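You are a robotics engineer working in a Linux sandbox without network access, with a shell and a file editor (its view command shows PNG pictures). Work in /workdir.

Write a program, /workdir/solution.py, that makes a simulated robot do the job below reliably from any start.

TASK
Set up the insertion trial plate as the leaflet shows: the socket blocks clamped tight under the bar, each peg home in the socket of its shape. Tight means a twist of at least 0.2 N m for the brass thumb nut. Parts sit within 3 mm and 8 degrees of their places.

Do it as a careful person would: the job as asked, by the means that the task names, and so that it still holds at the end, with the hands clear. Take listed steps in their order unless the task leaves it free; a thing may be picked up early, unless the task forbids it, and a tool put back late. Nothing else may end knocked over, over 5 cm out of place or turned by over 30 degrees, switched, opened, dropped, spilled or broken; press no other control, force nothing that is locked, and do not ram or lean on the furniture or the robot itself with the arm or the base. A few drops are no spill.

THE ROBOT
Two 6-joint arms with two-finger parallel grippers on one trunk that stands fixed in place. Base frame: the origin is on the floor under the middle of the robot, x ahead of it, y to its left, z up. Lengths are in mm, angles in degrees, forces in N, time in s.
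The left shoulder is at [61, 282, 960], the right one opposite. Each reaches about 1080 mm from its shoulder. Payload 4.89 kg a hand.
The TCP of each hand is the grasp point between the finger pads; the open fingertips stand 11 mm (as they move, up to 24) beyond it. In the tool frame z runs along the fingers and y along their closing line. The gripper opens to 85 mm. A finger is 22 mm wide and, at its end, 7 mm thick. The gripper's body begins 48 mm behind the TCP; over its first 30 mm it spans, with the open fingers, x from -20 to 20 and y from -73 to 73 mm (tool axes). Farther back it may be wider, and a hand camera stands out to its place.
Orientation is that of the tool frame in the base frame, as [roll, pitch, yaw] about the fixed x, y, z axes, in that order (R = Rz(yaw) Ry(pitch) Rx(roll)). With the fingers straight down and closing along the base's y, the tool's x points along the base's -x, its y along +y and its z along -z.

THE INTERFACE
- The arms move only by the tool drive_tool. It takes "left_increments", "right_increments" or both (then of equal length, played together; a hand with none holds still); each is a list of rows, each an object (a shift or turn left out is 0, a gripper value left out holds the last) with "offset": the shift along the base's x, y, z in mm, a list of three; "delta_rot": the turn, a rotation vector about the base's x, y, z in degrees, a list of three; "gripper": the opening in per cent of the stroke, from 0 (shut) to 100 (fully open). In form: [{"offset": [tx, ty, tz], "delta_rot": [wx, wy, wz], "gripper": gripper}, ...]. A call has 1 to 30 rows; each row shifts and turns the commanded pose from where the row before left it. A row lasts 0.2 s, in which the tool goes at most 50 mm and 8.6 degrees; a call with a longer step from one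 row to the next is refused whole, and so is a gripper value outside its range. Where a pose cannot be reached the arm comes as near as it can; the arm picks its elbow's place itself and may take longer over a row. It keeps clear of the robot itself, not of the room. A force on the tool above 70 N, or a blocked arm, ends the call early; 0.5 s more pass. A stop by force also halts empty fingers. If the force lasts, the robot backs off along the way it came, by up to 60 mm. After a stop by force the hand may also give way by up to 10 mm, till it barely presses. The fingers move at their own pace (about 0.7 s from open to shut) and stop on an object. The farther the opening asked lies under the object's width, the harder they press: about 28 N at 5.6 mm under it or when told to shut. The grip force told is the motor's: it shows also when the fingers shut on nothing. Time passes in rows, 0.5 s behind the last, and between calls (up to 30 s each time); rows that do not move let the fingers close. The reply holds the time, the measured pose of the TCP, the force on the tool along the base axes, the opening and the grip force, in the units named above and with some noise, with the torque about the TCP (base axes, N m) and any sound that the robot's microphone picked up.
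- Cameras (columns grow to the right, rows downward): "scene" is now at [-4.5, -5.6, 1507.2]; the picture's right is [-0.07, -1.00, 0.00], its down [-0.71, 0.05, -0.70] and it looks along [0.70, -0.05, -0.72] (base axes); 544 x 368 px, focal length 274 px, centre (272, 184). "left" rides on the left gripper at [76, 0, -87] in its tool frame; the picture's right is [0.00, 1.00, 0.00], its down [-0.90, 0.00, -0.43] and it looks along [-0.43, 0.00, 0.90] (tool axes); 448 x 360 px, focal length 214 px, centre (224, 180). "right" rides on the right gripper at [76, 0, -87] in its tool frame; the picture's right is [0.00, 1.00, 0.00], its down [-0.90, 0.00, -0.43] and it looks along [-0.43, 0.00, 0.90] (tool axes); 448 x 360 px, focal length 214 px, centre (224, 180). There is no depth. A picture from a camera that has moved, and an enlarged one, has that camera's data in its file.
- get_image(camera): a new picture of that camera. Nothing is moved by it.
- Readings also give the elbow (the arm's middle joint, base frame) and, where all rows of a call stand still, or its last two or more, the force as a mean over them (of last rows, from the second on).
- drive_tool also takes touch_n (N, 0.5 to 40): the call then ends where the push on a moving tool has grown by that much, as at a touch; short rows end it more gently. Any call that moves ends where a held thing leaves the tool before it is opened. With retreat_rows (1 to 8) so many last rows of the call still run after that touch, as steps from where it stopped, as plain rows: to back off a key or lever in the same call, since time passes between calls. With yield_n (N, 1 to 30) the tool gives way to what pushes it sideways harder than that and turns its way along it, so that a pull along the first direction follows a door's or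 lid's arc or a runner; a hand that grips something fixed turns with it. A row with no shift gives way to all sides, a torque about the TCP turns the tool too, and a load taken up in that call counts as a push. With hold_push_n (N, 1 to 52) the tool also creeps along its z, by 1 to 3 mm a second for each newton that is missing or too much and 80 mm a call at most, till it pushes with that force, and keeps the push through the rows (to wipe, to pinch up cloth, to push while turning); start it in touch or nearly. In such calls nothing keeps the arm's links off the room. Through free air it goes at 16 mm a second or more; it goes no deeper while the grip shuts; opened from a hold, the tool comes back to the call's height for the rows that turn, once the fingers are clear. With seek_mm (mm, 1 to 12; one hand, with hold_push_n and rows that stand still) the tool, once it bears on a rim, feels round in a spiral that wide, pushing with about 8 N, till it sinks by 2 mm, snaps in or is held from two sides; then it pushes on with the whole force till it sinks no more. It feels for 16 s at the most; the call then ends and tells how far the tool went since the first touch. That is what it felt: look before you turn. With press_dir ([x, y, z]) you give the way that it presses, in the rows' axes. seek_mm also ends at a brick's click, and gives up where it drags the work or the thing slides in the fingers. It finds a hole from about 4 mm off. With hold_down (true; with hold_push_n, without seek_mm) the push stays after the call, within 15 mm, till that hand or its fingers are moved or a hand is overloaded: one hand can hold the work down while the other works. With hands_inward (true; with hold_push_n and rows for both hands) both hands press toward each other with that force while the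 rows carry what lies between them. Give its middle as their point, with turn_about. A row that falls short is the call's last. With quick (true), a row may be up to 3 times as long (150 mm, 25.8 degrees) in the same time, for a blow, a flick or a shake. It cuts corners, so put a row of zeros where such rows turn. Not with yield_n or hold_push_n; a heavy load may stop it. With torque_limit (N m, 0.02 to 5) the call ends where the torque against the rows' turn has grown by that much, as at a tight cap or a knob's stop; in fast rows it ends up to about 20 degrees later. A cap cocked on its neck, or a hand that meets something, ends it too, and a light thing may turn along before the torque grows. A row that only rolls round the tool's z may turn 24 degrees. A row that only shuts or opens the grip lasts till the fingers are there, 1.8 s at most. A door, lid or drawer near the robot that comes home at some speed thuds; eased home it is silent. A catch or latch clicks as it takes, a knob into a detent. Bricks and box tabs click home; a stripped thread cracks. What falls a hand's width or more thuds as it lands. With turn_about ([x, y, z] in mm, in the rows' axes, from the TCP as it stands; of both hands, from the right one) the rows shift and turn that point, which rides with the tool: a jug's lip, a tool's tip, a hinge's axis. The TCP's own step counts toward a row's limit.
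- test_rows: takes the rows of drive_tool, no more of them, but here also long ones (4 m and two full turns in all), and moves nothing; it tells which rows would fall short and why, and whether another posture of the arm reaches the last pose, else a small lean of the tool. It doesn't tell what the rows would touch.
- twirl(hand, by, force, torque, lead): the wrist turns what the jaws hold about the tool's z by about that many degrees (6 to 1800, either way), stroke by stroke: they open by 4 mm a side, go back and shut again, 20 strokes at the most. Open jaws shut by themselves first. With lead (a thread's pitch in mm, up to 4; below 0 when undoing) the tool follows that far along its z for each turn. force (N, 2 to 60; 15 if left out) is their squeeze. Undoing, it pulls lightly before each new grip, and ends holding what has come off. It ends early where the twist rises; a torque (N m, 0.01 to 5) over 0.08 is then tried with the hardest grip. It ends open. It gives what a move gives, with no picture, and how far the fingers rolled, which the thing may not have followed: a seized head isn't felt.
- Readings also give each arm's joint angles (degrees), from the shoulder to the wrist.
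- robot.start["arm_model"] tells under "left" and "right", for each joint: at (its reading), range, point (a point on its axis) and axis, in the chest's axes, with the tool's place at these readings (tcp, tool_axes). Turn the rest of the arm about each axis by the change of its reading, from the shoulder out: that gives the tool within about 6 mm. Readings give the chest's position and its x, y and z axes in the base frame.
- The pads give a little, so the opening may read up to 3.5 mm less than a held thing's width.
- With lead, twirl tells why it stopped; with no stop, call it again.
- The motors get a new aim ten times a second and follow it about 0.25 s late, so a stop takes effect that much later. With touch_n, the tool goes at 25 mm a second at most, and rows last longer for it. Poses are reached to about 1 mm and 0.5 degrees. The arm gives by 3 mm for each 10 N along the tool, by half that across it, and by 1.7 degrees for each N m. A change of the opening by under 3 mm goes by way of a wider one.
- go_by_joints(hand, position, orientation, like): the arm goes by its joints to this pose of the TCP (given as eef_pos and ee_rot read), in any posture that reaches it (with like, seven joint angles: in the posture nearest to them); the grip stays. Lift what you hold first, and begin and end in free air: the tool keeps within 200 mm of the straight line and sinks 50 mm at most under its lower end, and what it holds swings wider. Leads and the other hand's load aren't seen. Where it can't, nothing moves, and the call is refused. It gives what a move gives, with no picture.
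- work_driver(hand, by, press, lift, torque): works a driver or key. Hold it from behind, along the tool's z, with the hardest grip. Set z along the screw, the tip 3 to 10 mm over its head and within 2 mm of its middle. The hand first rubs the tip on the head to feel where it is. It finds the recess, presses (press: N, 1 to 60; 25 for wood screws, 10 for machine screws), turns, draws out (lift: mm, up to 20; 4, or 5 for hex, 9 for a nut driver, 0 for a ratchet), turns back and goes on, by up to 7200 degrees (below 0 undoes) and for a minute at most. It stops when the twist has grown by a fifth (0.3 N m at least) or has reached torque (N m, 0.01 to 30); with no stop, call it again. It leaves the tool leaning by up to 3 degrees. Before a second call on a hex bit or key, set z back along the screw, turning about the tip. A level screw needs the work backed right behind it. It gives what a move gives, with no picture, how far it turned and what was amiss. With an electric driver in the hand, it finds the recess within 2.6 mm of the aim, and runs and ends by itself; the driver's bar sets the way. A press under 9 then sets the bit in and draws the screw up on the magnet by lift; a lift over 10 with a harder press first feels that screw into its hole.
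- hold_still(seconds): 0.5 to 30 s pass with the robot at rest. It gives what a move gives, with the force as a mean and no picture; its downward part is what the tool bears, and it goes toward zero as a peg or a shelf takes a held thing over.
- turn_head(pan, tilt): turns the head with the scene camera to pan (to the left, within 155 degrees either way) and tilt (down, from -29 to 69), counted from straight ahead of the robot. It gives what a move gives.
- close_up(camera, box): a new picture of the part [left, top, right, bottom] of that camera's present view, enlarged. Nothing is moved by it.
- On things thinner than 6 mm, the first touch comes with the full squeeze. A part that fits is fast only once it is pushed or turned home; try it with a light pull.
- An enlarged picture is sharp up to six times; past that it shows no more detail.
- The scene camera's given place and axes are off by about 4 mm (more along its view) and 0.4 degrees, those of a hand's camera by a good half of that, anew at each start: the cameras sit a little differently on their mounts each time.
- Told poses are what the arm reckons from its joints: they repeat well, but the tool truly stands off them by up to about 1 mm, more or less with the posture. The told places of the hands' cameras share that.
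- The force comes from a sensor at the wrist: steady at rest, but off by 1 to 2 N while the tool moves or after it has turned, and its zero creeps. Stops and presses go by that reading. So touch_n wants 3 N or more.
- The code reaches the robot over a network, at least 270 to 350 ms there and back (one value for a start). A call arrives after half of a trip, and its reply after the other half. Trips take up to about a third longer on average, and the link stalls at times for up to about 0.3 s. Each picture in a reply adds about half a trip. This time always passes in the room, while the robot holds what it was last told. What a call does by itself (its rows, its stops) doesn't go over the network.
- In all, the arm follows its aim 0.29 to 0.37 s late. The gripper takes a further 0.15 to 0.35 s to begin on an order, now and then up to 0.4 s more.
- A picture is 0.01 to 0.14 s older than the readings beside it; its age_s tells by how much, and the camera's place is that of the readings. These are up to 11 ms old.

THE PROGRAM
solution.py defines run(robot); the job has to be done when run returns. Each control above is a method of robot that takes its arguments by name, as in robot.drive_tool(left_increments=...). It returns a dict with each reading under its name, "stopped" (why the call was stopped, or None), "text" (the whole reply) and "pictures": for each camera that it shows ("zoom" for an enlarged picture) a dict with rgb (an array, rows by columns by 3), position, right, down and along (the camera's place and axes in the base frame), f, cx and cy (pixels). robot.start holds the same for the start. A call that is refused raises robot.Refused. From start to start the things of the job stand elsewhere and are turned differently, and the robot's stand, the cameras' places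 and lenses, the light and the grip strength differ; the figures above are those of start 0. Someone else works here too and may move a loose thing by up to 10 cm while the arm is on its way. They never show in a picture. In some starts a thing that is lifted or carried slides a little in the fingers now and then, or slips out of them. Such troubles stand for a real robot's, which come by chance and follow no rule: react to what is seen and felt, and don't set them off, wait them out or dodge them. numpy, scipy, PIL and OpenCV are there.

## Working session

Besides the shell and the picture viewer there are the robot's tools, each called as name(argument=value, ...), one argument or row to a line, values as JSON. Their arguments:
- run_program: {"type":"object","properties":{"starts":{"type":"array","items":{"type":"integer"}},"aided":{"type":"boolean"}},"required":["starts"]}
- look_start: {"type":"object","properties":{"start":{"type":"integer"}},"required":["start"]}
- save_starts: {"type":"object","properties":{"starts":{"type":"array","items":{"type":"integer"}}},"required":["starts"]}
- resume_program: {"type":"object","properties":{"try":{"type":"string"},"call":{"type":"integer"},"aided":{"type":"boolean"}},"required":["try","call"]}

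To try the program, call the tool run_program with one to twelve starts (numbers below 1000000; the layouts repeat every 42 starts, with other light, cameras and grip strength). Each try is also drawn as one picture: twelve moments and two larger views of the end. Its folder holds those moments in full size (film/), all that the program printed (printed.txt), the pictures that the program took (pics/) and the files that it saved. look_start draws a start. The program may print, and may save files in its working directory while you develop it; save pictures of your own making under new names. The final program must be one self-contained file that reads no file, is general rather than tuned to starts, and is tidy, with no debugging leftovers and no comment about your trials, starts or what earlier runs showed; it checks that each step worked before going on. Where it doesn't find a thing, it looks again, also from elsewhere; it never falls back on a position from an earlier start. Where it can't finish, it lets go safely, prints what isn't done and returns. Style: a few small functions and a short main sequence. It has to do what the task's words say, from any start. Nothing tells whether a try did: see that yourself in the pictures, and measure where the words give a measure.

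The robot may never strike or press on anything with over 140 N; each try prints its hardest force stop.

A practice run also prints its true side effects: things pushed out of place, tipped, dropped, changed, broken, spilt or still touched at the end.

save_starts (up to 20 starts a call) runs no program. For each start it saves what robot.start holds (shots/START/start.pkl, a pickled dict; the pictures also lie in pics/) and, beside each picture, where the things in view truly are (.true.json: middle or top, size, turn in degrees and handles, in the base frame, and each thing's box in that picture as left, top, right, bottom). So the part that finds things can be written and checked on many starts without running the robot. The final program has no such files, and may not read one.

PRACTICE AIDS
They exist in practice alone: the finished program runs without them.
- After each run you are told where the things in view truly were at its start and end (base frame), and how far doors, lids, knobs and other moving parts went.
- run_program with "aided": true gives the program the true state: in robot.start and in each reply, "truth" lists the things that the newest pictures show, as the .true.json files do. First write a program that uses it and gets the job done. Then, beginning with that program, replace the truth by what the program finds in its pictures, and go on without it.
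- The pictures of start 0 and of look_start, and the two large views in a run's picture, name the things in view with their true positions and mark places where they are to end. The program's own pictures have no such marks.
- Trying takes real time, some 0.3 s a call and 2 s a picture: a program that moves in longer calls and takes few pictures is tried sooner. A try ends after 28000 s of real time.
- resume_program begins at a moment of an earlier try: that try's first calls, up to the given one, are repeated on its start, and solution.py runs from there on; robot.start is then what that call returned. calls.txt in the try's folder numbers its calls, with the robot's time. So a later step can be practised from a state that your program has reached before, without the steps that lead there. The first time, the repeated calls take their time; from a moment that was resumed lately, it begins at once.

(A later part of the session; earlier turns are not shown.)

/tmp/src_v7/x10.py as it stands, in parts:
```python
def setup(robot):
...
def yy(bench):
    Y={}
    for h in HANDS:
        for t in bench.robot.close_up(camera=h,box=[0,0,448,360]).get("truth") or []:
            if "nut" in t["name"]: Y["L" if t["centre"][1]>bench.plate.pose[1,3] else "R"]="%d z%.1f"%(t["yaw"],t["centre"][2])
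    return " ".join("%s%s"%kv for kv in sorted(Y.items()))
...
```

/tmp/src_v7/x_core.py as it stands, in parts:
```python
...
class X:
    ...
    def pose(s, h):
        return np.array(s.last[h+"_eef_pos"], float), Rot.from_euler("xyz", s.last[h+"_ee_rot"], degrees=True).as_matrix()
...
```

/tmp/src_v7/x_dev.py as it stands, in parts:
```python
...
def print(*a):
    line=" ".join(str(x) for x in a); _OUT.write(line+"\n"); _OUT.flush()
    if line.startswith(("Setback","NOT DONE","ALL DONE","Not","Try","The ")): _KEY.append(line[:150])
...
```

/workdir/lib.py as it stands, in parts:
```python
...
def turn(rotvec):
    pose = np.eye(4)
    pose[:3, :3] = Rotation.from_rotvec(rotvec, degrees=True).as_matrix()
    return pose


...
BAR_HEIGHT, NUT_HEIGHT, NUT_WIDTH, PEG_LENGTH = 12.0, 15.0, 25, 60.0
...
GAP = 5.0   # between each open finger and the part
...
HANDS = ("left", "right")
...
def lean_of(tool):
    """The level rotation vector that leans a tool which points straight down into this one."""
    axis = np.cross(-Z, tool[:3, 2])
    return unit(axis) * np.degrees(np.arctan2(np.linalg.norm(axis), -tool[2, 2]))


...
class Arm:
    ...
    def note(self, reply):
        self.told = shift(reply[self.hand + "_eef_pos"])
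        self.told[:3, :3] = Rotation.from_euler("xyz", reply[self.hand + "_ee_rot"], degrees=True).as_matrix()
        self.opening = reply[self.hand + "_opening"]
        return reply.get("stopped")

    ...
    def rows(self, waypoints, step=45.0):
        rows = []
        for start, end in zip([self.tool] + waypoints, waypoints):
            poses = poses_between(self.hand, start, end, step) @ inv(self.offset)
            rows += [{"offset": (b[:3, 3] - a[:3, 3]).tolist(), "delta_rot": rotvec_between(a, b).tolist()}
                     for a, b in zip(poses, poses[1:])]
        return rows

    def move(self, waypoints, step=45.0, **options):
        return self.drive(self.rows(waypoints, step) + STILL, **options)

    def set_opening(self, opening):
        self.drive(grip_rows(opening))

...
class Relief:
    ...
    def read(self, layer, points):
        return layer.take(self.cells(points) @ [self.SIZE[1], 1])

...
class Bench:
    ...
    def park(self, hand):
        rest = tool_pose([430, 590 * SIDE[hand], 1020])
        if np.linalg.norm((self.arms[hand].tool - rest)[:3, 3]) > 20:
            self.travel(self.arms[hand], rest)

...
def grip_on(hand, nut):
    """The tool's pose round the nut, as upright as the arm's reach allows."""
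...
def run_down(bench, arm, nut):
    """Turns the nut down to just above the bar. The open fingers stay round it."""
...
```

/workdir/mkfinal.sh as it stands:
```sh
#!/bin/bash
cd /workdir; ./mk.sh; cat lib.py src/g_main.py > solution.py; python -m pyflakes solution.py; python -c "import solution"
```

run_program(
  starts=[68,110,32,33,34,35,36,37,38,39,40,41],
)

```text
start 68: the program ran to its end; ended at 1960 s after 608 calls; force stops 0; side effects: none; picture: runs/031_start68/film.png
truly, at the start (base frame, mm): red socket block middle [927.0, 180.0, 757.0], turned -168.0 degrees; arch peg middle [794.0, -100.0, 749.0], turned 106.0 degrees; green socket block middle [971.0, 271.0, 757.0], turned 93.0 degrees; oval peg middle [761.0, -285.0, 774.0], turned -32.0 degrees; yellow socket block middle [639.0, 365.0, 757.0], turned 145.0 degrees; keystone peg middle [916.0, -405.0, 770.0], turned 19.0 degrees; purple socket block middle [673.0, 262.0, 757.0], turned 152.0 degrees; diamond peg middle [668.0, -241.0, 770.0], turned -1.0 degrees; clamp bar middle [736.0, 76.0, 760.0], turned -90.0 degrees; brass thumb nut middle [653.0, -44.0, 747.0], turned 80.0 degrees; brass thumb nut middle [930.0, -290.0, 747.0], turned 118.0 degrees; peg holder middle [750.0, -211.0, 749.0], turned -82.0 degrees
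truly, at the end (base frame, mm): red socket block middle [841.0, 196.0, 763.0], turned -91.0 degrees; arch peg middle [830.0, 196.0, 784.0], turned 90.0 degrees; green socket block middle [841.0, 132.0, 763.0], turned -91.0 degrees; oval peg middle [830.0, 132.0, 784.0], turned -90.0 degrees; yellow socket block middle [841.0, 68.0, 763.0], turned -91.0 degrees; keystone peg middle [830.0, 68.0, 784.0], turned -90.0 degrees; purple socket block middle [841.0, 4.0, 763.0], turned -91.0 degrees; diamond peg middle [830.0, 4.0, 784.0], turned 90.0 degrees; clamp bar middle [863.0, 100.0, 780.0], turned -90.0 degrees; brass thumb nut middle [864.0, -46.0, 779.0], turned -4.0 degrees
Setback: the left nut isn't where it should be
The plate is set up.

start 110: the program ran to its end; ended at 1681 s after 499 calls; force stops 0; side effects: none; picture: runs/031_start110/film.png
truly, at the start (base frame, mm): red socket block middle [927.0, 180.0, 757.0], turned -168.0 degrees; arch peg middle [794.0, -100.0, 749.0], turned 106.0 degrees; green socket block middle [971.0, 271.0, 757.0], turned 93.0 degrees; oval peg middle [761.0, -285.0, 774.0], turned -32.0 degrees; yellow socket block middle [639.0, 365.0, 757.0], turned 145.0 degrees; keystone peg middle [916.0, -405.0, 770.0], turned 19.0 degrees; purple socket block middle [673.0, 262.0, 757.0], turned 152.0 degrees; diamond peg middle [668.0, -241.0, 770.0], turned -1.0 degrees; clamp bar middle [736.0, 76.0, 760.0], turned -90.0 degrees; brass thumb nut middle [653.0, -44.0, 747.0], turned 80.0 degrees; brass thumb nut middle [930.0, -290.0, 747.0], turned 118.0 degrees; peg holder middle [750.0, -211.0, 749.0], turned -82.0 degrees
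truly, at the end (base frame, mm): red socket block middle [841.0, 196.0, 763.0], turned -91.0 degrees; arch peg middle [830.0, 196.0, 784.0], turned 90.0 degrees; green socket block middle [841.0, 132.0, 763.0], turned -91.0 degrees; oval peg middle [830.0, 132.0, 784.0], turned -91.0 degrees; yellow socket block middle [841.0, 68.0, 763.0], turned -91.0 degrees; keystone peg middle [830.0, 68.0, 784.0], turned -90.0 degrees; purple socket block middle [841.0, 4.0, 763.0], turned -90.0 degrees; diamond peg middle [830.0, 4.0, 784.0], turned 90.0 degrees; clamp bar middle [864.0, 101.0, 780.0], turned -90.0 degrees; brass thumb nut middle [864.0, -46.0, 779.0], turned -33.0 degrees
The plate is set up.

start 32: the program ran to its end; ended at 1616 s after 505 calls; force stops 0; side effects: none; picture: runs/031_start32/film.png
truly, at the start (base frame, mm): red socket block middle [846.0, 302.0, 757.0], turned -171.0 degrees; arch peg middle [673.0, -71.0, 770.0], turned 39.0 degrees; green socket block middle [754.0, 301.0, 757.0], turned -125.0 degrees; oval peg middle [864.0, -365.0, 774.0], turned -34.0 degrees; yellow socket block middle [950.0, 378.0, 757.0], turned -115.0 degrees; keystone peg middle [791.0, -104.0, 770.0], turned 22.0 degrees; purple socket block middle [669.0, 73.0, 757.0], turned -89.0 degrees; diamond peg middle [832.0, -148.0, 770.0], turned -45.0 degrees; clamp bar middle [736.0, 33.0, 760.0], turned -93.0 degrees; brass thumb nut middle [690.0, -158.0, 747.0], turned 149.0 degrees; brass thumb nut middle [910.0, -150.0, 747.0], turned 53.0 degrees
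truly, at the end (base frame, mm): red socket block middle [891.0, 146.0, 763.0], turned -91.0 degrees; arch peg middle [880.0, 146.0, 784.0], turned -90.0 degrees; green socket block middle [891.0, 82.0, 763.0], turned -91.0 degrees; oval peg middle [880.0, 82.0, 784.0], turned 89.0 degrees; yellow socket block middle [891.0, 18.0, 763.0], turned -91.0 degrees; keystone peg middle [880.0, 18.0, 784.0], turned -90.0 degrees; purple socket block middle [891.0, -46.0, 763.0], turned -91.0 degrees; diamond peg middle [880.0, -46.0, 784.0], turned -91.0 degrees; clamp bar middle [914.0, 51.0, 780.0], turned -90.0 degrees; brass thumb nut middle [914.0, -96.0, 779.0], turned 49.0 degrees
Setback: the left arm was stopped: stopped in row 8 (left hand): the held thing left the tool; the commanded pose is now the measured one
The plate is set up.

start 33: the program ran to its end; ended at 1461 s after 439 calls; force stops 0; side effects: none; picture: runs/031_start33/film.png
truly, at the start (base frame, mm): red socket block middle [781.0, 521.0, 757.0], turned 9.0 degrees; arch peg middle [939.0, -309.0, 770.0], turned 71.0 degrees; green socket block middle [909.0, 319.0, 757.0], turned -142.0 degrees; oval peg middle [766.0, -317.0, 774.0], turned -26.0 degrees; yellow socket block middle [728.0, 361.0, 757.0], turned -106.0 degrees; keystone peg middle [645.0, -171.0, 770.0], turned 33.0 degrees; purple socket block middle [621.0, 310.0, 757.0], turned -28.0 degrees; diamond peg middle [661.0, -231.0, 770.0], turned -46.0 degrees; clamp bar middle [703.0, 96.0, 760.0], turned -79.0 degrees; brass thumb nut middle [623.0, 30.0, 747.0], turned 135.0 degrees; brass thumb nut middle [913.0, 15.0, 747.0], turned -146.0 degrees
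truly, at the end (base frame, mm): red socket block middle [841.0, 196.0, 763.0], turned -91.0 degrees; green socket block middle [841.0, 132.0, 763.0], turned -91.0 degrees; yellow socket block middle [841.0, 68.0, 763.0], turned -91.0 degrees; keystone peg middle [830.0, 68.0, 784.0], turned -90.0 degrees; purple socket block middle [841.0, 4.0, 763.0], turned -90.0 degrees; diamond peg middle [830.0, 4.0, 784.0], turned -90.0 degrees; clamp bar middle [863.0, 101.0, 780.0], turned -90.0 degrees; brass thumb nut middle [864.0, -46.0, 779.0], turned 43.0 degrees; brass thumb nut middle [864.0, 246.0, 779.0], turned 9.0 degrees
The plate is set up.

start 34: the program ran to its end; ended at 1746 s after 542 calls; force stops 0; side effects: none; picture: runs/031_start34/film.png
truly, at the start (base frame, mm): red socket block middle [818.0, 248.0, 757.0], turned 4.0 degrees; arch peg middle [734.0, 17.0, 770.0], turned 81.0 degrees; green socket block middle [921.0, 217.0, 757.0], turned -119.0 degrees; oval peg middle [802.0, -268.0, 774.0], turned -24.0 degrees; yellow socket block middle [682.0, 394.0, 757.0], turned 75.0 degrees; keystone peg middle [960.0, -58.0, 770.0], turned 85.0 degrees; purple socket block middle [686.0, 289.0, 757.0], turned -180.0 degrees; diamond peg middle [774.0, 87.0, 770.0], turned 42.0 degrees; clamp bar middle [655.0, 49.0, 760.0], turned -103.0 degrees; brass thumb nut middle [689.0, -237.0, 747.0], turned -39.0 degrees; brass thumb nut middle [625.0, -351.0, 747.0], turned -120.0 degrees; peg holder middle [781.0, -196.0, 749.0], turned -74.0 degrees
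truly, at the end (base frame, mm): red socket block middle [841.0, 146.0, 763.0], turned -91.0 degrees; arch peg middle [830.0, 146.0, 784.0], turned -90.0 degrees; green socket block middle [841.0, 82.0, 763.0], turned -91.0 degrees; oval peg middle [830.0, 82.0, 784.0], turned 90.0 degrees; yellow socket block middle [841.0, 18.0, 763.0], turned -91.0 degrees; keystone peg middle [830.0, 18.0, 784.0], turned -90.0 degrees; purple socket block middle [841.0, -46.0, 763.0], turned -91.0 degrees; diamond peg middle [830.0, -46.0, 784.0], turned 90.0 degrees; clamp bar middle [863.0, 50.0, 780.0], turned -90.0 degrees; brass thumb nut middle [864.0, -96.0, 779.0], turned -83.0 degrees
Setback: the right nut isn't where it should be
The plate is set up.

start 35: the program ran to its end; ended at 2197 s after 711 calls; force stops 0; side effects: none; picture: runs/031_start35/film.png
truly, at the start (base frame, mm): red socket block middle [775.0, 312.0, 757.0], turned 63.0 degrees; arch peg middle [995.0, -207.0, 770.0], turned -161.0 degrees; green socket block middle [977.0, 12.0, 757.0], turned -52.0 degrees; oval peg middle [831.0, -369.0, 774.0], turned -42.0 degrees; yellow socket block middle [686.0, 236.0, 757.0], turned 172.0 degrees; keystone peg middle [732.0, -361.0, 770.0], turned -90.0 degrees; purple socket block middle [894.0, 229.0, 757.0], turned -116.0 degrees; diamond peg middle [669.0, -270.0, 770.0], turned 48.0 degrees; clamp bar middle [768.0, -92.0, 760.0], turned -86.0 degrees; brass thumb nut middle [693.0, -67.0, 747.0], turned -63.0 degrees; brass thumb nut middle [664.0, -419.0, 747.0], turned 6.0 degrees
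truly, at the end (base frame, mm): red socket block middle [891.0, 96.0, 763.0], turned -91.0 degrees; arch peg middle [880.0, 96.0, 784.0], turned -91.0 degrees; green socket block middle [891.0, 32.0, 763.0], turned -91.0 degrees; oval peg middle [880.0, 32.0, 784.0], turned -90.0 degrees; yellow socket block middle [891.0, -32.0, 763.0], turned -91.0 degrees; keystone peg middle [880.0, -32.0, 784.0], turned -90.0 degrees; purple socket block middle [891.0, -96.0, 763.0], turned -90.0 degrees; diamond peg middle [880.0, -96.0, 784.0], turned 89.0 degrees; clamp bar middle [914.0, 1.0, 780.0], turned -90.0 degrees; brass thumb nut middle [914.0, -146.0, 779.0], turned -167.0 degrees
Setback: the left arm was stopped: stopped in row 7 (left hand): the held thing left the tool; the commanded pose is now the measured one
Setback: the right hand was stopped: stopped in row 9 (right hand): the held thing left the tool; the commanded pose is now the measured one
Setback: the right arm was stopped: stopped in row 9 (right hand): the held thing left the tool; the commanded pose is now the measured one
Not done: make sure that the nuts are tight

start 36: the program ran to its end; ended at 1578 s after 466 calls; force stops 0; side effects: none; picture: runs/031_start36/film.png
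truly, at the start (base frame, mm): red socket block middle [720.0, 190.0, 757.0], turned -26.0 degrees; arch peg middle [735.0, 68.0, 770.0], turned -68.0 degrees; green socket block middle [832.0, 304.0, 757.0], turned -46.0 degrees; oval peg middle [780.0, -353.0, 774.0], turned -27.0 degrees; yellow socket block middle [686.0, 295.0, 757.0], turned -87.0 degrees; keystone peg middle [918.0, -144.0, 770.0], turned 44.0 degrees; purple socket block middle [868.0, 511.0, 757.0], turned -73.0 degrees; diamond peg middle [787.0, -123.0, 770.0], turned -64.0 degrees; clamp bar middle [658.0, -24.0, 760.0], turned -91.0 degrees; brass thumb nut middle [711.0, -48.0, 747.0], turned 121.0 degrees; brass thumb nut middle [910.0, -1.0, 747.0], turned -166.0 degrees; peg holder middle [763.0, -280.0, 749.0], turned -77.0 degrees
truly, at the end (base frame, mm): red socket block middle [841.0, 146.0, 763.0], turned -91.0 degrees; arch peg middle [830.0, 146.0, 784.0], turned -91.0 degrees; green socket block middle [841.0, 82.0, 763.0], turned -91.0 degrees; oval peg middle [830.0, 82.0, 784.0], turned -90.0 degrees; yellow socket block middle [841.0, 18.0, 763.0], turned -91.0 degrees; keystone peg middle [830.0, 18.0, 784.0], turned -91.0 degrees; purple socket block middle [841.0, -46.0, 763.0], turned -90.0 degrees; diamond peg middle [830.0, -46.0, 784.0], turned -90.0 degrees; clamp bar middle [863.0, 50.0, 780.0], turned -90.0 degrees; brass thumb nut middle [864.0, -96.0, 779.0], turned 47.0 degrees
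Setback: the left arm was stopped: stopped in row 8 (left hand): the held thing left the tool; the commanded pose is now the measured one
The plate is set up.

start 37: the program ran to its end; ended at 1695 s after 548 calls; force stops 0; side effects: none; picture: runs/031_start37/film.png
truly, at the start (base frame, mm): red socket block middle [841.0, 318.0, 757.0], turned 132.0 degrees; arch peg middle [769.0, 51.0, 770.0], turned 141.0 degrees; green socket block middle [923.0, 126.0, 757.0], turned -81.0 degrees; oval peg middle [780.0, -335.0, 774.0], turned -40.0 degrees; yellow socket block middle [813.0, 433.0, 757.0], turned 132.0 degrees; keystone peg middle [828.0, -316.0, 770.0], turned 85.0 degrees; purple socket block middle [679.0, 308.0, 757.0], turned 51.0 degrees; diamond peg middle [679.0, -119.0, 770.0], turned 20.0 degrees; clamp bar middle [708.0, 80.0, 760.0], turned -87.0 degrees; brass thumb nut middle [678.0, -217.0, 747.0], turned -126.0 degrees; peg holder middle [780.0, -260.0, 749.0], turned -90.0 degrees
truly, at the end (base frame, mm): red socket block middle [841.0, 146.0, 763.0], turned -91.0 degrees; arch peg middle [830.0, 146.0, 784.0], turned -89.0 degrees; green socket block middle [841.0, 82.0, 763.0], turned -91.0 degrees; oval peg middle [830.0, 82.0, 784.0], turned -91.0 degrees; yellow socket block middle [841.0, 18.0, 763.0], turned -91.0 degrees; keystone peg middle [830.0, 18.0, 784.0], turned -90.0 degrees; purple socket block middle [841.0, -46.0, 763.0], turned -91.0 degrees; diamond peg middle [830.0, -46.0, 784.0], turned 90.0 degrees; clamp bar middle [863.0, 50.0, 780.0], turned -90.0 degrees; brass thumb nut middle [864.0, -96.0, 779.0], turned 103.0 degrees
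Setback: the green block isn't where it should be
Setback: the left arm was stopped: stopped in row 8 (left hand): the held thing left the tool; the commanded pose is now the measured one
Setback: the left arm was stopped: stopped in row 8 (left hand): the held thing left the tool; the commanded pose is now the measured one
The plate is set up.

start 38: the program ran to its end; ended at 1470 s after 454 calls; force stops 0; side effects: none; picture: runs/031_start38/film.png
truly, at the start (base frame, mm): red socket block middle [665.0, 341.0, 757.0], turned 136.0 degrees; arch peg middle [780.0, -162.0, 770.0], turned 58.0 degrees; green socket block middle [660.0, 42.0, 757.0], turned -108.0 degrees; oval peg middle [887.0, -339.0, 774.0], turned -50.0 degrees; yellow socket block middle [710.0, 167.0, 757.0], turned 29.0 degrees; keystone peg middle [896.0, 26.0, 770.0], turned -165.0 degrees; purple socket block middle [747.0, 288.0, 757.0], turned -91.0 degrees; diamond peg middle [647.0, -280.0, 770.0], turned -1.0 degrees; clamp bar middle [775.0, 37.0, 760.0], turned -91.0 degrees; brass thumb nut middle [694.0, -307.0, 747.0], turned 171.0 degrees
truly, at the end (base frame, mm): red socket block middle [841.0, 146.0, 763.0], turned -91.0 degrees; arch peg middle [830.0, 146.0, 784.0], turned -90.0 degrees; green socket block middle [841.0, 82.0, 763.0], turned -91.0 degrees; oval peg middle [830.0, 82.0, 784.0], turned -90.0 degrees; yellow socket block middle [841.0, 18.0, 763.0], turned -91.0 degrees; keystone peg middle [830.0, 18.0, 784.0], turned -90.0 degrees; purple socket block middle [841.0, -46.0, 763.0], turned -90.0 degrees; diamond peg middle [831.0, -46.0, 784.0], turned 90.0 degrees; clamp bar middle [864.0, 51.0, 780.0], turned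 -90.0 degrees; brass thumb nut middle [864.0, -96.0, 779.0], turned 57.0 degrees
Setback: the left arm was stopped: stopped in row 9 (left hand): the held thing left the tool; the commanded pose is now the measured one
The plate is set up.

start 39: the program ran to its end; ended at 1425 s after 440 calls; force stops 0; side effects: none; picture: runs/031_start39/film.png
truly, at the start (base frame, mm): red socket block middle [801.0, 327.0, 757.0], turned -13.0 degrees; arch peg middle [660.0, -174.0, 770.0], turned -44.0 degrees; green socket block middle [750.0, 476.0, 757.0], turned 84.0 degrees; oval peg middle [750.0, -317.0, 774.0], turned -43.0 degrees; yellow socket block middle [919.0, 375.0, 757.0], turned 110.0 degrees; keystone peg middle [953.0, 105.0, 770.0], turned 11.0 degrees; purple socket block middle [722.0, 266.0, 757.0], turned 75.0 degrees; diamond peg middle [606.0, -171.0, 770.0], turned 96.0 degrees; clamp bar middle [690.0, 40.0, 760.0], turned 75.0 degrees; brass thumb nut middle [651.0, -286.0, 747.0], turned -13.0 degrees; brass thumb nut middle [905.0, -176.0, 747.0], turned -102.0 degrees; peg holder middle [754.0, -242.0, 749.0], turned -93.0 degrees
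truly, at the end (base frame, mm): red socket block middle [841.0, 196.0, 763.0], turned -91.0 degrees; green socket block middle [841.0, 132.0, 763.0], turned -91.0 degrees; oval peg middle [830.0, 132.0, 784.0], turned -91.0 degrees; yellow socket block middle [841.0, 68.0, 763.0], turned -91.0 degrees; keystone peg middle [830.0, 68.0, 784.0], turned -90.0 degrees; purple socket block middle [841.0, 4.0, 763.0], turned -91.0 degrees; diamond peg middle [830.0, 4.0, 784.0], turned 90.0 degrees; clamp bar middle [864.0, 101.0, 780.0], turned 90.0 degrees; brass thumb nut middle [864.0, -46.0, 779.0], turned -119.0 degrees
The plate is set up.

start 40: the program ran to its end; ended at 1512 s after 466 calls; force stops 0; side effects: none; picture: runs/031_start40/film.png
truly, at the start (base frame, mm): red socket block middle [769.0, 157.0, 757.0], turned 19.0 degrees; arch peg middle [626.0, -394.0, 770.0], turned -149.0 degrees; green socket block middle [947.0, 101.0, 757.0], turned 33.0 degrees; oval peg middle [819.0, -488.0, 774.0], turned -32.0 degrees; yellow socket block middle [683.0, -25.0, 757.0], turned -70.0 degrees; keystone peg middle [686.0, -182.0, 770.0], turned -151.0 degrees; purple socket block middle [778.0, 251.0, 757.0], turned 19.0 degrees; diamond peg middle [745.0, -122.0, 770.0], turned 13.0 degrees; clamp bar middle [901.0, -265.0, 760.0], turned -100.0 degrees; brass thumb nut middle [733.0, -480.0, 747.0], turned 70.0 degrees; brass thumb nut middle [703.0, -236.0, 747.0], turned 83.0 degrees; peg holder middle [808.0, -414.0, 749.0], turned -82.0 degrees
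truly, at the end (base frame, mm): red socket block middle [841.0, -4.0, 763.0], turned -91.0 degrees; arch peg middle [830.0, -4.0, 784.0], turned -90.0 degrees; green socket block middle [841.0, -68.0, 763.0], turned -91.0 degrees; oval peg middle [830.0, -68.0, 784.0], turned -90.0 degrees; yellow socket block middle [841.0, -132.0, 763.0], turned -91.0 degrees; keystone peg middle [830.0, -132.0, 784.0], turned -90.0 degrees; purple socket block middle [841.0, -196.0, 763.0], turned -91.0 degrees; diamond peg middle [830.0, -196.0, 784.0], turned 90.0 degrees; clamp bar middle [863.0, -100.0, 780.0], turned -90.0 degrees; brass thumb nut middle [864.0, -246.0, 779.0], turned 0.0 degrees
The plate is set up.

start 41: the program ran to its end; ended at 1469 s after 424 calls; force stops 0; side effects: none; picture: runs/031_start41/film.png
truly, at the start (base frame, mm): red socket block middle [775.0, 415.0, 757.0], turned -48.0 degrees; arch peg middle [773.0, 43.0, 770.0], turned -54.0 degrees; green socket block middle [620.0, 187.0, 757.0], turned 129.0 degrees; oval peg middle [818.0, -244.0, 774.0], turned -15.0 degrees; yellow socket block middle [716.0, 325.0, 757.0], turned 110.0 degrees; keystone peg middle [900.0, -449.0, 770.0], turned 20.0 degrees; purple socket block middle [839.0, 246.0, 757.0], turned -11.0 degrees; diamond peg middle [679.0, -252.0, 770.0], turned -91.0 degrees; clamp bar middle [700.0, 115.0, 760.0], turned -93.0 degrees; brass thumb nut middle [805.0, -388.0, 747.0], turned 132.0 degrees; brass thumb nut middle [908.0, -129.0, 747.0], turned 161.0 degrees; peg holder middle [786.0, -176.0, 749.0], turned -65.0 degrees
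truly, at the end (base frame, mm): red socket block middle [841.0, 146.0, 763.0], turned -91.0 degrees; arch peg middle [830.0, 146.0, 784.0], turned -90.0 degrees; green socket block middle [841.0, 82.0, 763.0], turned -91.0 degrees; oval peg middle [830.0, 82.0, 784.0], turned 90.0 degrees; yellow socket block middle [841.0, 18.0, 763.0], turned -91.0 degrees; keystone peg middle [830.0, 18.0, 784.0], turned -90.0 degrees; purple socket block middle [841.0, -46.0, 763.0], turned -90.0 degrees; diamond peg middle [830.0, -46.0, 784.0], turned -90.0 degrees; clamp bar middle [864.0, 51.0, 780.0], turned -90.0 degrees; brass thumb nut middle [864.0, -96.0, 779.0], turned 57.0 degrees
The plate is set up.
```

```bash
cd /workdir; python tools/verify.py 031 68:841:196 110:841:196 32:891:146 33:841:196 34:841:146 35:891:96 36:841:146 37:841:146 38:841:146 39:841:196 40:841:-4 41:841:146; for s in 68 110 32 33 34 35 36 37 38 39 40 41; do echo -n "$s: "; awk '/twirl/{l=$1} {n[$1]=$4} END{c=0; for(i=l+1;i<=NR;i++){ if(n[i]=="close_up") break; c++}; print "last twirl",l,"then drives",c}' runs/031_start$s/calls.txt; done; for s in 20 21 22 23 24 25 26 27 28 29 30 31; do echo -n "$s: "; awk '/twirl/{l=$1} {n[$1]=$4} END{c=0; for(i=l+1;i<=NR;i++){ if(n[i]=="close_up") break; c++}; print "last twirl",l,"then drives",c}' runs/030_start$s/calls.txt; done; cat src/x11.py src/x10.py
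```

```text
68: last twirl 366 then drives 156
110: last twirl 321 then drives 92
32: last twirl 278 then drives 92
33: last twirl 259 then drives 92
34: last twirl 294 then drives 160
35: last twirl 311 then drives 280
36: last twirl 259 then drives 92
37: last twirl 386 then drives 92
38: last twirl 294 then drives 92
39: last twirl 280 then drives 92
40: last twirl 306 then drives 92
41: last twirl 261 then drives 92
20: last twirl 261 then drives 92
21: last twirl 258 then drives 92
22: last twirl 346 then drives 92
23: last twirl 277 then drives 92
24: last twirl 317 then drives 92
25: last twirl 272 then drives 92
26: last twirl 385 then drives 93
27: last twirl 291 then drives 224
28: last twirl 261 then drives 156
29: last twirl 402 then drives 160
30: last twirl 324 then drives 92
31: last twirl 300 then drives 156

def yy(bench):
    Y={}
    for h in HANDS:
        for t in bench.robot.close_up(camera=h,box=[0,0,448,360]).get("truth") or []:
            if "nut" in t["name"]: Y["L" if t["centre"][1]>bench.plate.pose[1,3] else "R"]="%d z%.1f"%(t["yaw"],t["centre"][2])
    return " ".join("%s%s"%kv for kv in sorted(Y.items()))
_stroke=stroke
def stroke(bench,pace,hands=HANDS,**o):
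    r=_stroke(bench,pace,hands,**o); print("CURVE",pace,"".join(h[0] for h in hands),o,r,yy(bench)); return r
def recheck(bench):
    bench.park("right")
    for arm,nut in zip(bench.arms.values(),bench.nuts):
        nut.pose=raised(nut.pose,nut.goal[2,3]+0.3-nut.pose[2,3]); run_down(bench,arm,nut)
    print("CURVE end",yy(bench))
    R=[[stroke(bench,4,[h],torque_limit=q) for h in HANDS] for q in (0.2,0.26)]
    print("Try recheck",R); withdraw(bench)


def run(robot):
    bench = Bench(robot)
    worked, fewest, patience = attempt(calibrate, bench), np.inf, PATIENCE
    while undone(bench) and patience:
        worked = attempt(next_step if worked else recover, bench)
        patience = PATIENCE if len(undone(bench)) < fewest else patience - 1
        fewest = min(fewest, len(undone(bench)))
    if not attempt(withdraw, bench):
        attempt(withdraw, bench)
    left = [name for name, _ in undone(bench)] + ["make sure that the nuts are tight"] * (bench.tight is False)
    print("Not done: " + ", ".join(left) if left else "The plate is set up.")
    if bench.tight is not None: recheck(bench)

def setup(robot):
    bench=Bench(robot)
    for arm in bench.arms.values(): bench.travel(arm, raised(arm.tool, 60))
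    calibrate(bench)
    V=head_views(bench); find_mat(bench,V)
    bar=[t for t in robot.get_image(camera="scene")["truth"] if "bar" in t["name"]][0]
    bench.plate.pose=shift(round((bar["centre"][0]-864)/50)*50+837,bar["centre"][1],752)
    for arm in bench.arms.values(): sight_plate(bench,arm,bench.plate.pose)
    align(V,bench.plate); find_leaflet(bench,V)
    for p in bench.parts[:7]: p.pose=raised(p.goal,0.3*(p.shape is NUT))
    return bench

def yy(bench):
    Y={}
    for h in HANDS:
        for t in bench.robot.close_up(camera=h,box=[0,0,448,360]).get("truth") or []:
            if "nut" in t["name"]: Y["L" if t["centre"][1]>bench.plate.pose[1,3] else "R"]="%d z%.1f"%(t["yaw"],t["centre"][2])
    return " ".join("%s%s"%kv for kv in sorted(Y.items()))
_stroke=stroke
def stroke(bench,pace,hands=HANDS,**o):
    r=_stroke(bench,pace,hands,**o); print("CURVE",pace,"".join(h[0] for h in hands),o,r,yy(bench)); return r
def recheck(bench):
    bench.park("right")
    for arm,nut in zip(bench.arms.values(),bench.nuts):
        nut.pose=raised(nut.pose,nut.goal[2,3]+0.3-nut.pose[2,3]); run_down(bench,arm,nut)
    print("CURVE end",yy(bench))
    R=[[stroke(bench,4,[h],torque_limit=q) for h in HANDS] for q in (0.2,0.26)]
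    print("Try recheck",R); withdraw(bench)

def run(robot):
    bench=setup(robot); clamp(bench); print("The tight",bench.tight); withdraw(bench); recheck(bench)
```

View /tmp/verify.png

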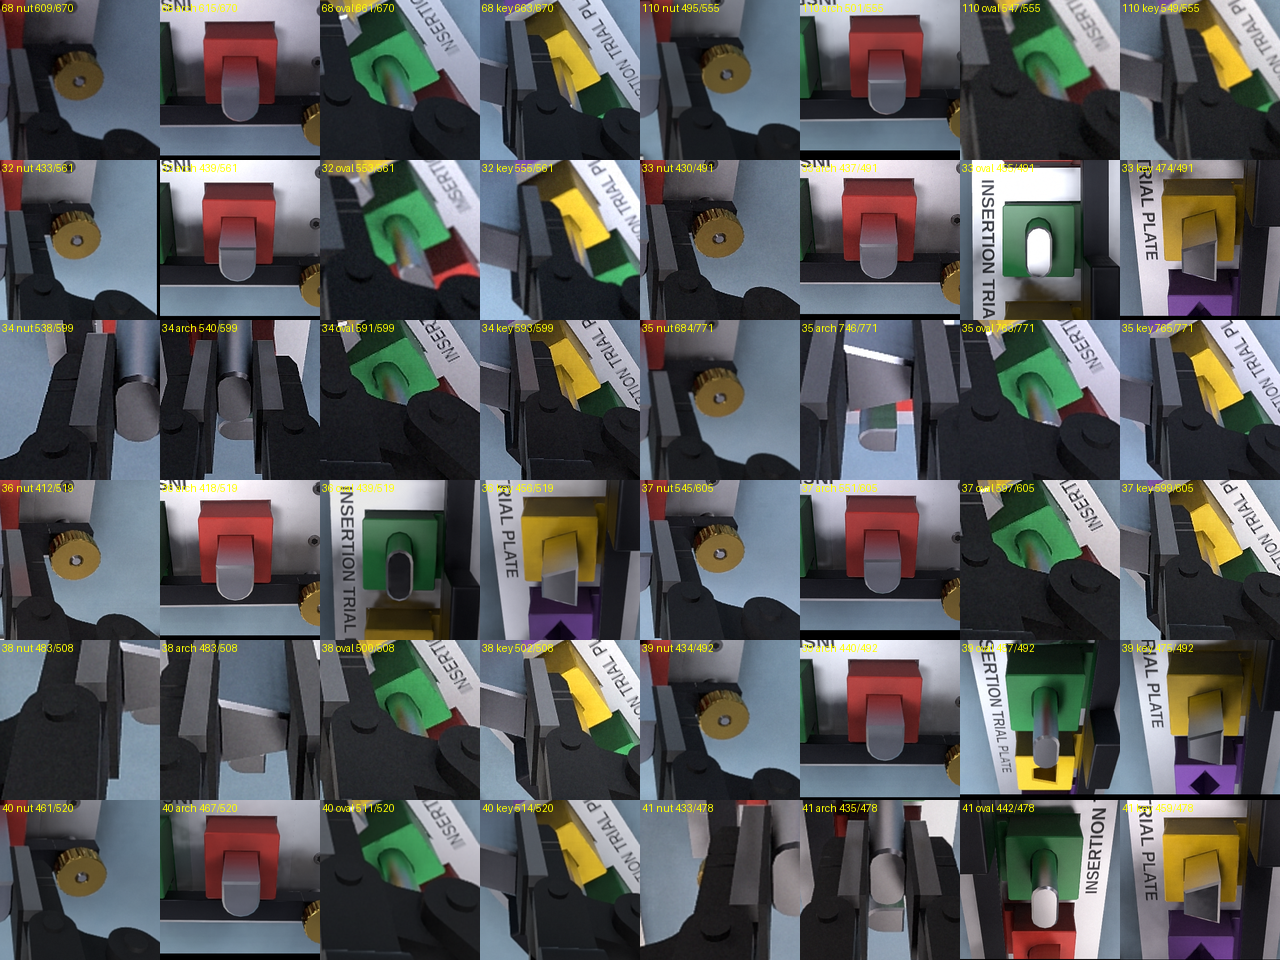

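```bash
cd /workdir && cp solution.py /tmp/final_031.py && sed -n '/^class Arm/,/^# ------/p' solution.py | head -170; cat mk.sh; cat src/x_dev.py | head -60
```

```text
class Arm:
    def __init__(self, robot, hand):
        self.robot, self.hand = robot, hand
        self.mount = MOUNT                      # the camera on the hand
        self.base = self.offset = np.eye(4)     # how the hand stands off its told pose, in base and in tool axes
        self.load = self.load_pose = self.load_width = None     # the held part; its pose in the tool frame
        self.lens = robot.start["pictures"][hand]
        self.note(robot.start)

    def note(self, reply):
        self.told = shift(reply[self.hand + "_eef_pos"])
        self.told[:3, :3] = Rotation.from_euler("xyz", reply[self.hand + "_ee_rot"], degrees=True).as_matrix()
        self.opening = reply[self.hand + "_opening"]
        return reply.get("stopped")

    @property
    def tool(self):
        return self.base @ self.told @ self.offset

    def drive(self, rows, **options):
        """Plays rows of drive_tool. Returns why they were stopped, or None."""
        for begin in range(0, len(rows), 30):
            stopped = self.note(self.robot.drive_tool(**{self.hand + "_increments": rows[begin:begin + 30]}, **options))
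            if stopped:
                return stopped
        return None

    def rows(self, waypoints, step=45.0):
        rows = []
        for start, end in zip([self.tool] + waypoints, waypoints):
            poses = poses_between(self.hand, start, end, step) @ inv(self.offset)
            rows += [{"offset": (b[:3, 3] - a[:3, 3]).tolist(), "delta_rot": rotvec_between(a, b).tolist()}
                     for a, b in zip(poses, poses[1:])]
        return rows

    def move(self, waypoints, step=45.0, **options):
        return self.drive(self.rows(waypoints, step) + STILL, **options)

    def set_opening(self, opening):
        self.drive(grip_rows(opening))

    def twirl(self, by):
        """Turns the nut between the fingers till it is snug. Returns how far, and why it stopped early."""
        reply = self.robot.twirl(hand=self.hand, by=float(by), torque=SNUG, lead=THREAD_PITCH)
        return reply.get("fingers rolled", 0), self.note(reply) or ""

    @property
    def solids(self):
        return hand_solids(self.opening, fingertip(self.opening))

    def outline(self):
        """The corners of the hand and of what it holds, in the tool frame."""
        corners = [solid.corners for solid in self.solids]
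        return np.vstack(corners + ([apply(self.load_pose, self.load.shape.corners)] if self.load else []))

    def picture(self, point, radius):
        picture = zoom(self.robot, self.hand, View(self.lens, self.tool @ self.mount), point, radius)
        self.told = told_camera(picture) @ inv(MOUNT)
        return picture

    def look(self, point, radius, things):
        """A view of what lies within radius of the point, but not behind the hand or these things."""
        picture = self.picture(point, radius)
        view = View(picture, self.tool @ self.mount)
        view.cover(self.solids[:-3], self.tool)
        for thing in things:
            view.cover(thing.shape.solids, thing.pose)
        return view

    def calibrate(self):
        """Finds the camera's true place on the hand from the open fingers."""
        pictures = [self.picture(apply(self.tool, [5, 47 * side, -8]), 22) for side in (-1, 1)]
        score, mount = fit_mount(pictures)
        if score > 0.3:
            self.mount = mount
        return score > 0.3

# ------------------------------------------------------------------ the bench
#!/bin/bash
# mk.sh [main file] : dev build
cd /workdir
cat src/a_shapes.py src/b_vision.py src/c_arm.py src/d_bench.py $(ls src/e_*.py src/f_*.py 2>/dev/null) > lib.py
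cat lib.py ${1:-src/g_main.py} src/x_dev.py > solution.py
python -m pyflakes solution.py 2>/dev/null | head; python -c "import solution"

# ---- dev instrumentation
import pickle as _pk, time as _tm
np.set_printoptions(precision=2, suppress=True, linewidth=200)
_N=[0]; _LOG=[]
def _draw(view, items, text):
    im=view.rgb.astype(np.uint8).copy(); im[view.clear<140]//=2
    for shape,pose,c in items:
        p,n=visible_edges(shape,pose,view)
        for q in view.project(p[view.lookup(p)[2]]):
            if abs(q).max()<5000: cv2.circle(im,(int(q[0]*16),int(q[1]*16)),10,c,-1,cv2.LINE_AA,4)
    cv2.putText(im,text,(3,13),0,.45,(0,0,0),3); cv2.putText(im,text,(3,13),0,.45,(255,255,0),1)
    _N[0]+=1; cv2.imwrite("d%03d.jpg"%_N[0],im[...,::-1]); return _N[0]
def _name(shape):
    for k,v in [*BLOCKS.items(),*PEGS.items(),("bar",BAR),("nut",NUT),("plate",PLATE),("holder",HOLDER)]:
        if v is shape: return k
_depth=[0]
def _wrap(fn):
    def inner(shape,views,*a,**k):
        _depth[0]+=1
        try: s,p=fn(shape,views,*a,**k)
        finally: _depth[0]-=1
        if _depth[0]==0:
            n=_draw(views[0],[(shape,p,(255,0,0))],"%d %s %s %.2f"%(_N[0]+1,fn.__name__,_name(shape),s))
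            d="" if fn.__name__.startswith("find") else "d %s %s"%((p-a[0])[:3,3],rotvec_between(a[0],p))
            print("   [%d] %s %s %.2f"%(n,fn.__name__,_name(shape),s),p[:3,3],rotvec_between(np.eye(4),p),d)
        return s,p
    return inner
fit,settle,find,find_propped=_wrap(fit),_wrap(settle),_wrap(find),_wrap(find_propped)
_plan,_survey,_sight,_fit_in=plan_move,survey,sight_plate,fit_in
def plan_move(bench,part,goals,rough):
    m=_plan(bench,part,goals,rough)
    print(" PLAN",part.name,*((m[0],"lean",lean_of(part.pose@m[1].tool),"w%.0f c%.1f"%(m[1].width,m[1].cost),"to",m[2][:3,3],m[3]) if m else ["NONE"]))
    return m
def survey(bench):
    _survey(bench)
    print("SURVEY missing",[t.name for t in bench.missing()])
    for t in bench.known(): print("   =",t.name,t.middle)
def sight_plate(bench,arm,rough):
    r=_sight(bench,arm,rough); print("OFFSET",arm.hand,r,arm.offset[:3,3]); return r
def fit_in(bench,arm,target):
    part=arm.load; print("FIT_IN",part.name); _fit_in(bench,arm,target)
    print("FITTED",part.name,(part.shape.middle(part.pose)-part.shape.middle(part.goal)))
_VIEWS=[]
_views_of=Bench.views_of
def _vo(bench,point,radius,*a,**k):
    V=_views_of(bench,point,radius,*a,**k)
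    if len(V)>1: _VIEWS.append(dict(n=_N[0],point=point,radius=radius,views=[(v.rgb.astype(np.uint8),v.camera,v.focal,v.centre,v.clear.astype(np.float16)) for v in V],
        things={t.name:(t.pose,t.last) for t in [bench.plate,bench.holder,bench.leaflet]+bench.parts},mat=bench.mat,truth=[t for e in _LOG[-len(V):] for t in e[4] or []]))
    print(" VIEWS",len(_VIEWS)-1 if len(V)>1 else "",point,"r",int(radius),"n",len(V))
    return V
Bench.views_of=_vo
class _Spy:
    def __init__(s,r):
        s._r=r; s.start=r.start; s.Refused=r.Refused; s.n=0
        if "left" not in r.start.get("pictures",{}):
            s.start=dict(r.hold_still(seconds=0.5)); s.start["pictures"]={h:r.get_image(camera=h)["pictures"][h] for h in HANDS}
    def __getattr__(s,k):
        f=getattr(s._r,k)
        def call(**a):
```

```bash
cd /workdir && python - <<'E'
s=open('src/x10.py').read()
s=s[:s.index('def recheck')]+'''
def probe(bench,hand,nut):
    arm=bench.arms[hand]; g=grip_on(hand,nut); r=bench.robot
    def rd(tag,rep):
        print("Try",hand,tag,"T",np.round(rep[hand+"_torque"],3),"F",np.round(rep[hand+"_force"],1),"o",rep[hand+"_opening"],"g",rep[hand+"_grip_force"],yy(bench))
    arm.move([g@turn(-20*Z)])
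    rd("open",r.hold_still(seconds=1))
    arm.set_opening(0); rd("shut",r.hold_still(seconds=1))
    for a in range(-18,21,3):
        rep=r.drive_tool(**{hand+"_increments":arm.rows([g@turn(a*Z)])+[{}]*3}); arm.note(rep); rd(a,rep)
    arm.set_opening(NUT_WIDTH+2*GAP); rd("open",r.hold_still(seconds=1))

def run(robot):
    bench=setup(robot); bench.park("right")
    for arm,nut in zip(bench.arms.values(),bench.nuts):
        run_down(bench,arm,nut); print("Try lean",lean_of(grip_on(arm.hand,nut)),nut.pose[:3,3])
    for h,nut in zip(HANDS,bench.nuts): probe(bench,h,nut)
'''
open('src/x12.py','w').write(s)
E
./mk.sh src/x12.py; tail -3 runs/031_start35/calls.txt
```

```text
709 2190.6 s drive_tool
710 2190.9 s close_up
711 2196.6 s drive_tool
```

resume_program(
  try="031_start35",
  call=711,
  aided=true,
)

```text
start 35: the program ran to its end; ended at 2398 s after 146 calls; force stops 0; side effects: none; picture: runs/032_start35/film.png
truly, at the start (base frame, mm): red socket block middle [775.0, 312.0, 757.0], turned 63.0 degrees; arch peg middle [995.0, -207.0, 770.0], turned -161.0 degrees; green socket block middle [977.0, 12.0, 757.0], turned -52.0 degrees; oval peg middle [831.0, -369.0, 774.0], turned -42.0 degrees; yellow socket block middle [686.0, 236.0, 757.0], turned 172.0 degrees; keystone peg middle [732.0, -361.0, 770.0], turned -90.0 degrees; purple socket block middle [894.0, 229.0, 757.0], turned -116.0 degrees; diamond peg middle [669.0, -270.0, 770.0], turned 48.0 degrees; clamp bar middle [768.0, -92.0, 760.0], turned -86.0 degrees; brass thumb nut middle [693.0, -67.0, 747.0], turned -63.0 degrees; brass thumb nut middle [664.0, -419.0, 747.0], turned 6.0 degrees
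truly, at the end (base frame, mm): red socket block middle [891.0, 96.0, 763.0], turned -91.0 degrees; arch peg middle [880.0, 96.0, 784.0], turned -91.0 degrees; green socket block middle [891.0, 32.0, 763.0], turned -91.0 degrees; oval peg middle [880.0, 32.0, 784.0], turned -90.0 degrees; yellow socket block middle [891.0, -32.0, 763.0], turned -91.0 degrees; keystone peg middle [880.0, -32.0, 784.0], turned -91.0 degrees; purple socket block middle [891.0, -96.0, 763.0], turned -91.0 degrees; diamond peg middle [880.0, -96.0, 784.0], turned 89.0 degrees; clamp bar middle [914.0, 1.0, 780.0], turned -90.0 degrees; brass thumb nut middle [914.0, -146.0, 779.0], turned -165.0 degrees; peg holder middle [834.0, -294.0, 749.0], turned -92.0 degrees; leaflet middle [1140.0, 84.0, 873.0], turned -93.0 degrees
Try right -6 T [-0.11 -0.15 -0.01] F [ 4.3 -2.5 -0.5] o 24.9 g 26.6 L-116 z779.0 R-166 z779.0
Try right -3 T [-0.16 -0.1  -0.05] F [ 2.  -2.4 -0.4] o 24.9 g 26.2 L-116 z779.0 R-166 z779.0
Try right 0 T [-0.11  0.01  0.02] F [ 2.6 -4.4 -0.7] o 24.4 g 27.1 L-116 z779.0 R-165 z779.0
Try right 3 T [-0.07  0.06  0.24] F [ 1.2 -2.9 -0.3] o 24.4 g 27.7 L-116 z779.0 R-165 z779.0
Try right 6 T [-0.07  0.03  0.12] F [-0.2 -3.3  0.7] o 24.9 g 26.9 L-115 z779.0 R-165 z779.0
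Try right 9 T [-0.11  0.03  0.15] F [ 0.7 -2.6  0.1] o 24.9 g 27.3 L-115 z779.0 R-166 z779.0
Try right 12 T [-0.09 -0.08  0.13] F [ 2.8 -2.6  0.2] o 25.3 g 26.5 L-114 z779.0 R-166 z779.0
Try right 15 T [-0.03  0.12  0.07] F [ 0.9 -4.7  1.1] o 25.3 g 26.5 L-114 z779.0 R-166 z779.0
Try right 18 T [-0.1   0.15  0.07] F [ 1.4 -3.4  0.2] o 25.3 g 27.0 L-113 z779.0 R-166 z779.0
Try right open T [-0.06  0.13  0.  ] F [ 0.8  0.4 -0.2] o 35.2 g 0.1 L-112 z779.0 R-165 z779.0 cpu 10 s
```

```bash
cd /workdir; grep -h "^Try" runs/032_start35/printed.txt runs/032_start35/dev.txt 2>/dev/null | sort -u -s -k1,1000 | head -0; grep -h "^Try" runs/032_start35/dev.txt | cut -c1-120; cp solution.py /tmp/dev_x12.py; ./mkfinal.sh 2>/dev/null; cmp solution.py /tmp/final_031.py && echo "clean build restored"
```

```text
Try lean [ 0. -0.  0.] [912.75 145.44 772.3 ]
Try lean [ 0. -0.  0.] [ 913.61 -145.82  772.31]
Try left open T [-0.08  0.07  0.01] F [0.5 0.3 0.8] o 35.6 g 0.1 L-118 z779.0 R-167 z779.0
Try left shut T [-0.19  0.12  0.  ] F [ 0.3 -0.3  2.7] o 24.4 g 27.0 L-118 z779.0 R-167 z779.0
Try left -18 T [-0.04  0.01  0.  ] F [0.5 1.  0.8] o 24.4 g 26.6 L-117 z779.0 R-167 z779.0
Try left -15 T [-0.2   0.02  0.22] F [-0.3  0.   3.6] o 24.4 g 26.3 L-118 z779.0 R-167 z779.0
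Try left -12 T [ 0.01 -0.03  0.28] F [0.7 0.6 0.6] o 24.9 g 27.1 L-118 z779.0 R-167 z779.0
Try left -9 T [-0.11 -0.02  0.11] F [-1.4  1.1  0.5] o 24.9 g 27.1 L-118 z779.0 R-167 z779.0
Try left -6 T [0.05 0.02 0.09] F [ 0.1 -0.8  0.2] o 25.3 g 26.6 L-118 z779.0 R-167 z779.0
Try left -3 T [ 0.05 -0.1   0.04] F [ 1.5 -0.6 -0.5] o 25.3 g 26.6 L-118 z779.0 R-167 z779.0
Try left 0 T [ 0.08 -0.16 -0.03] F [ 1.7  0.3 -0.9] o 25.3 g 27.4 L-118 z779.0 R-167 z779.0
Try left 3 T [ 0.   -0.03  0.06] F [1.1 2.1 0.3] o 25.3 g 27.0 L-118 z779.0 R-167 z779.0
Try left 6 T [ 0.12 -0.05 -0.04] F [-0.7  3.9 -0.5] o 24.9 g 26.9 L-118 z779.0 R-166 z779.0
Try left 9 T [ 0.12 -0.17 -0.11] F [ 2.1  5.8 -0.7] o 24.9 g 26.9 L-117 z779.0 R-166 z779.0
Try left 12 T [ 0.28 -0.07  0.05] F [-3.1  7.4  2.3] o 24.4 g 27.3 L-117 z779.0 R-166 z779.0
Try left 15 T [ 0.26 -0.13  0.23] F [-0.8  7.5 -0.9] o 24.4 g 26.8 L-117 z779.0 R-166 z779.0
Try left 18 T [ 0.38 -0.24  0.12] F [-0.3  9.1 -0.8] o 24.9 g 26.3 L-117 z779.0 R-166 z779.0
Try left open T [ 0.19 -0.2  -0.02] F [-1.5 -1.1 -0.6] o 34.8 g 0.0 L-117 z779.0 R-166 z779.0
Try right open T [-0.03 -0.1  -0.02] F [-0.8  0.5 -0.7] o 35.6 g 0.0 L-117 z779.0 R-166 z779.0
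Try right shut T [-0.11 -0.11  0.03] F [-0.4 -1.5  0.3] o 24.9 g 26.8 L-117 z779.0 R-166 z779.0
Try right -18 T [-0.26 -0.13  0.07] F [-3.8 -2.8  0.4] o 25.3 g 27.0 L-117 z779.0 R-166 z779.0
Try right -15 T [-0.05 -0.03  0.07] F [-0.1 -3.3 -0.3] o 25.3 g 26.4 L-117 z779.0 R-166 z779.0
Try right -12 T [-0.07 -0.1  -0.03] F [-1.2 -2.4  0.5] o 25.3 g 27.1 L-116 z779.0 R-166 z779.0
Try right -9 T [-0.22 -0.16 -0.03] F [ 2.2 -3.2 -0.7] o 25.3 g 26.7 L-116 z779.0 R-166 z779.0
Try right -6 T [-0.11 -0.15 -0.01] F [ 4.3 -2.5 -0.5] o 24.9 g 26.6 L-116 z779.0 R-166 z779.0
Try right -3 T [-0.16 -0.1  -0.05] F [ 2.  -2.4 -0.4] o 24.9 g 26.2 L-116 z779.0 R-166 z779.0
Try right 0 T [-0.11  0.01  0.02] F [ 2.6 -4.4 -0.7] o 24.4 g 27.1 L-116 z779.0 R-165 z779.0
Try right 3 T [-0.07  0.06  0.24] F [ 1.2 -2.9 -0.3] o 24.4 g 27.7 L-116 z779.0 R-165 z779.0
Try right 6 T [-0.07  0.03  0.12] F [-0.2 -3.3  0.7] o 24.9 g 26.9 L-115 z779.0 R-165 z779.0
Try right 9 T [-0.11  0.03  0.15] F [ 0.7 -2.6  0.1] o 24.9 g 27.3 L-115 z779.0 R-166 z779.0
Try right 12 T [-0.09 -0.08  0.13] F [ 2.8 -2.6  0.2] o 25.3 g 26.5 L-114 z779.0 R-166 z779.0
Try right 15 T [-0.03  0.12  0.07] F [ 0.9 -4.7  1.1] o 25.3 g 26.5 L-114 z779.0 R-166 z779.0
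Try right 18 T [-0.1   0.15  0.07] F [ 1.4 -3.4  0.2] o 25.3 g 27.0 L-113 z779.0 R-166 z779.0
Try right open T [-0.06  0.13  0.  ] F [ 0.8  0.4 -0.2] o 35.2 g 0.1 L-112 z779.0 R-165 z779.0
clean build restored
```

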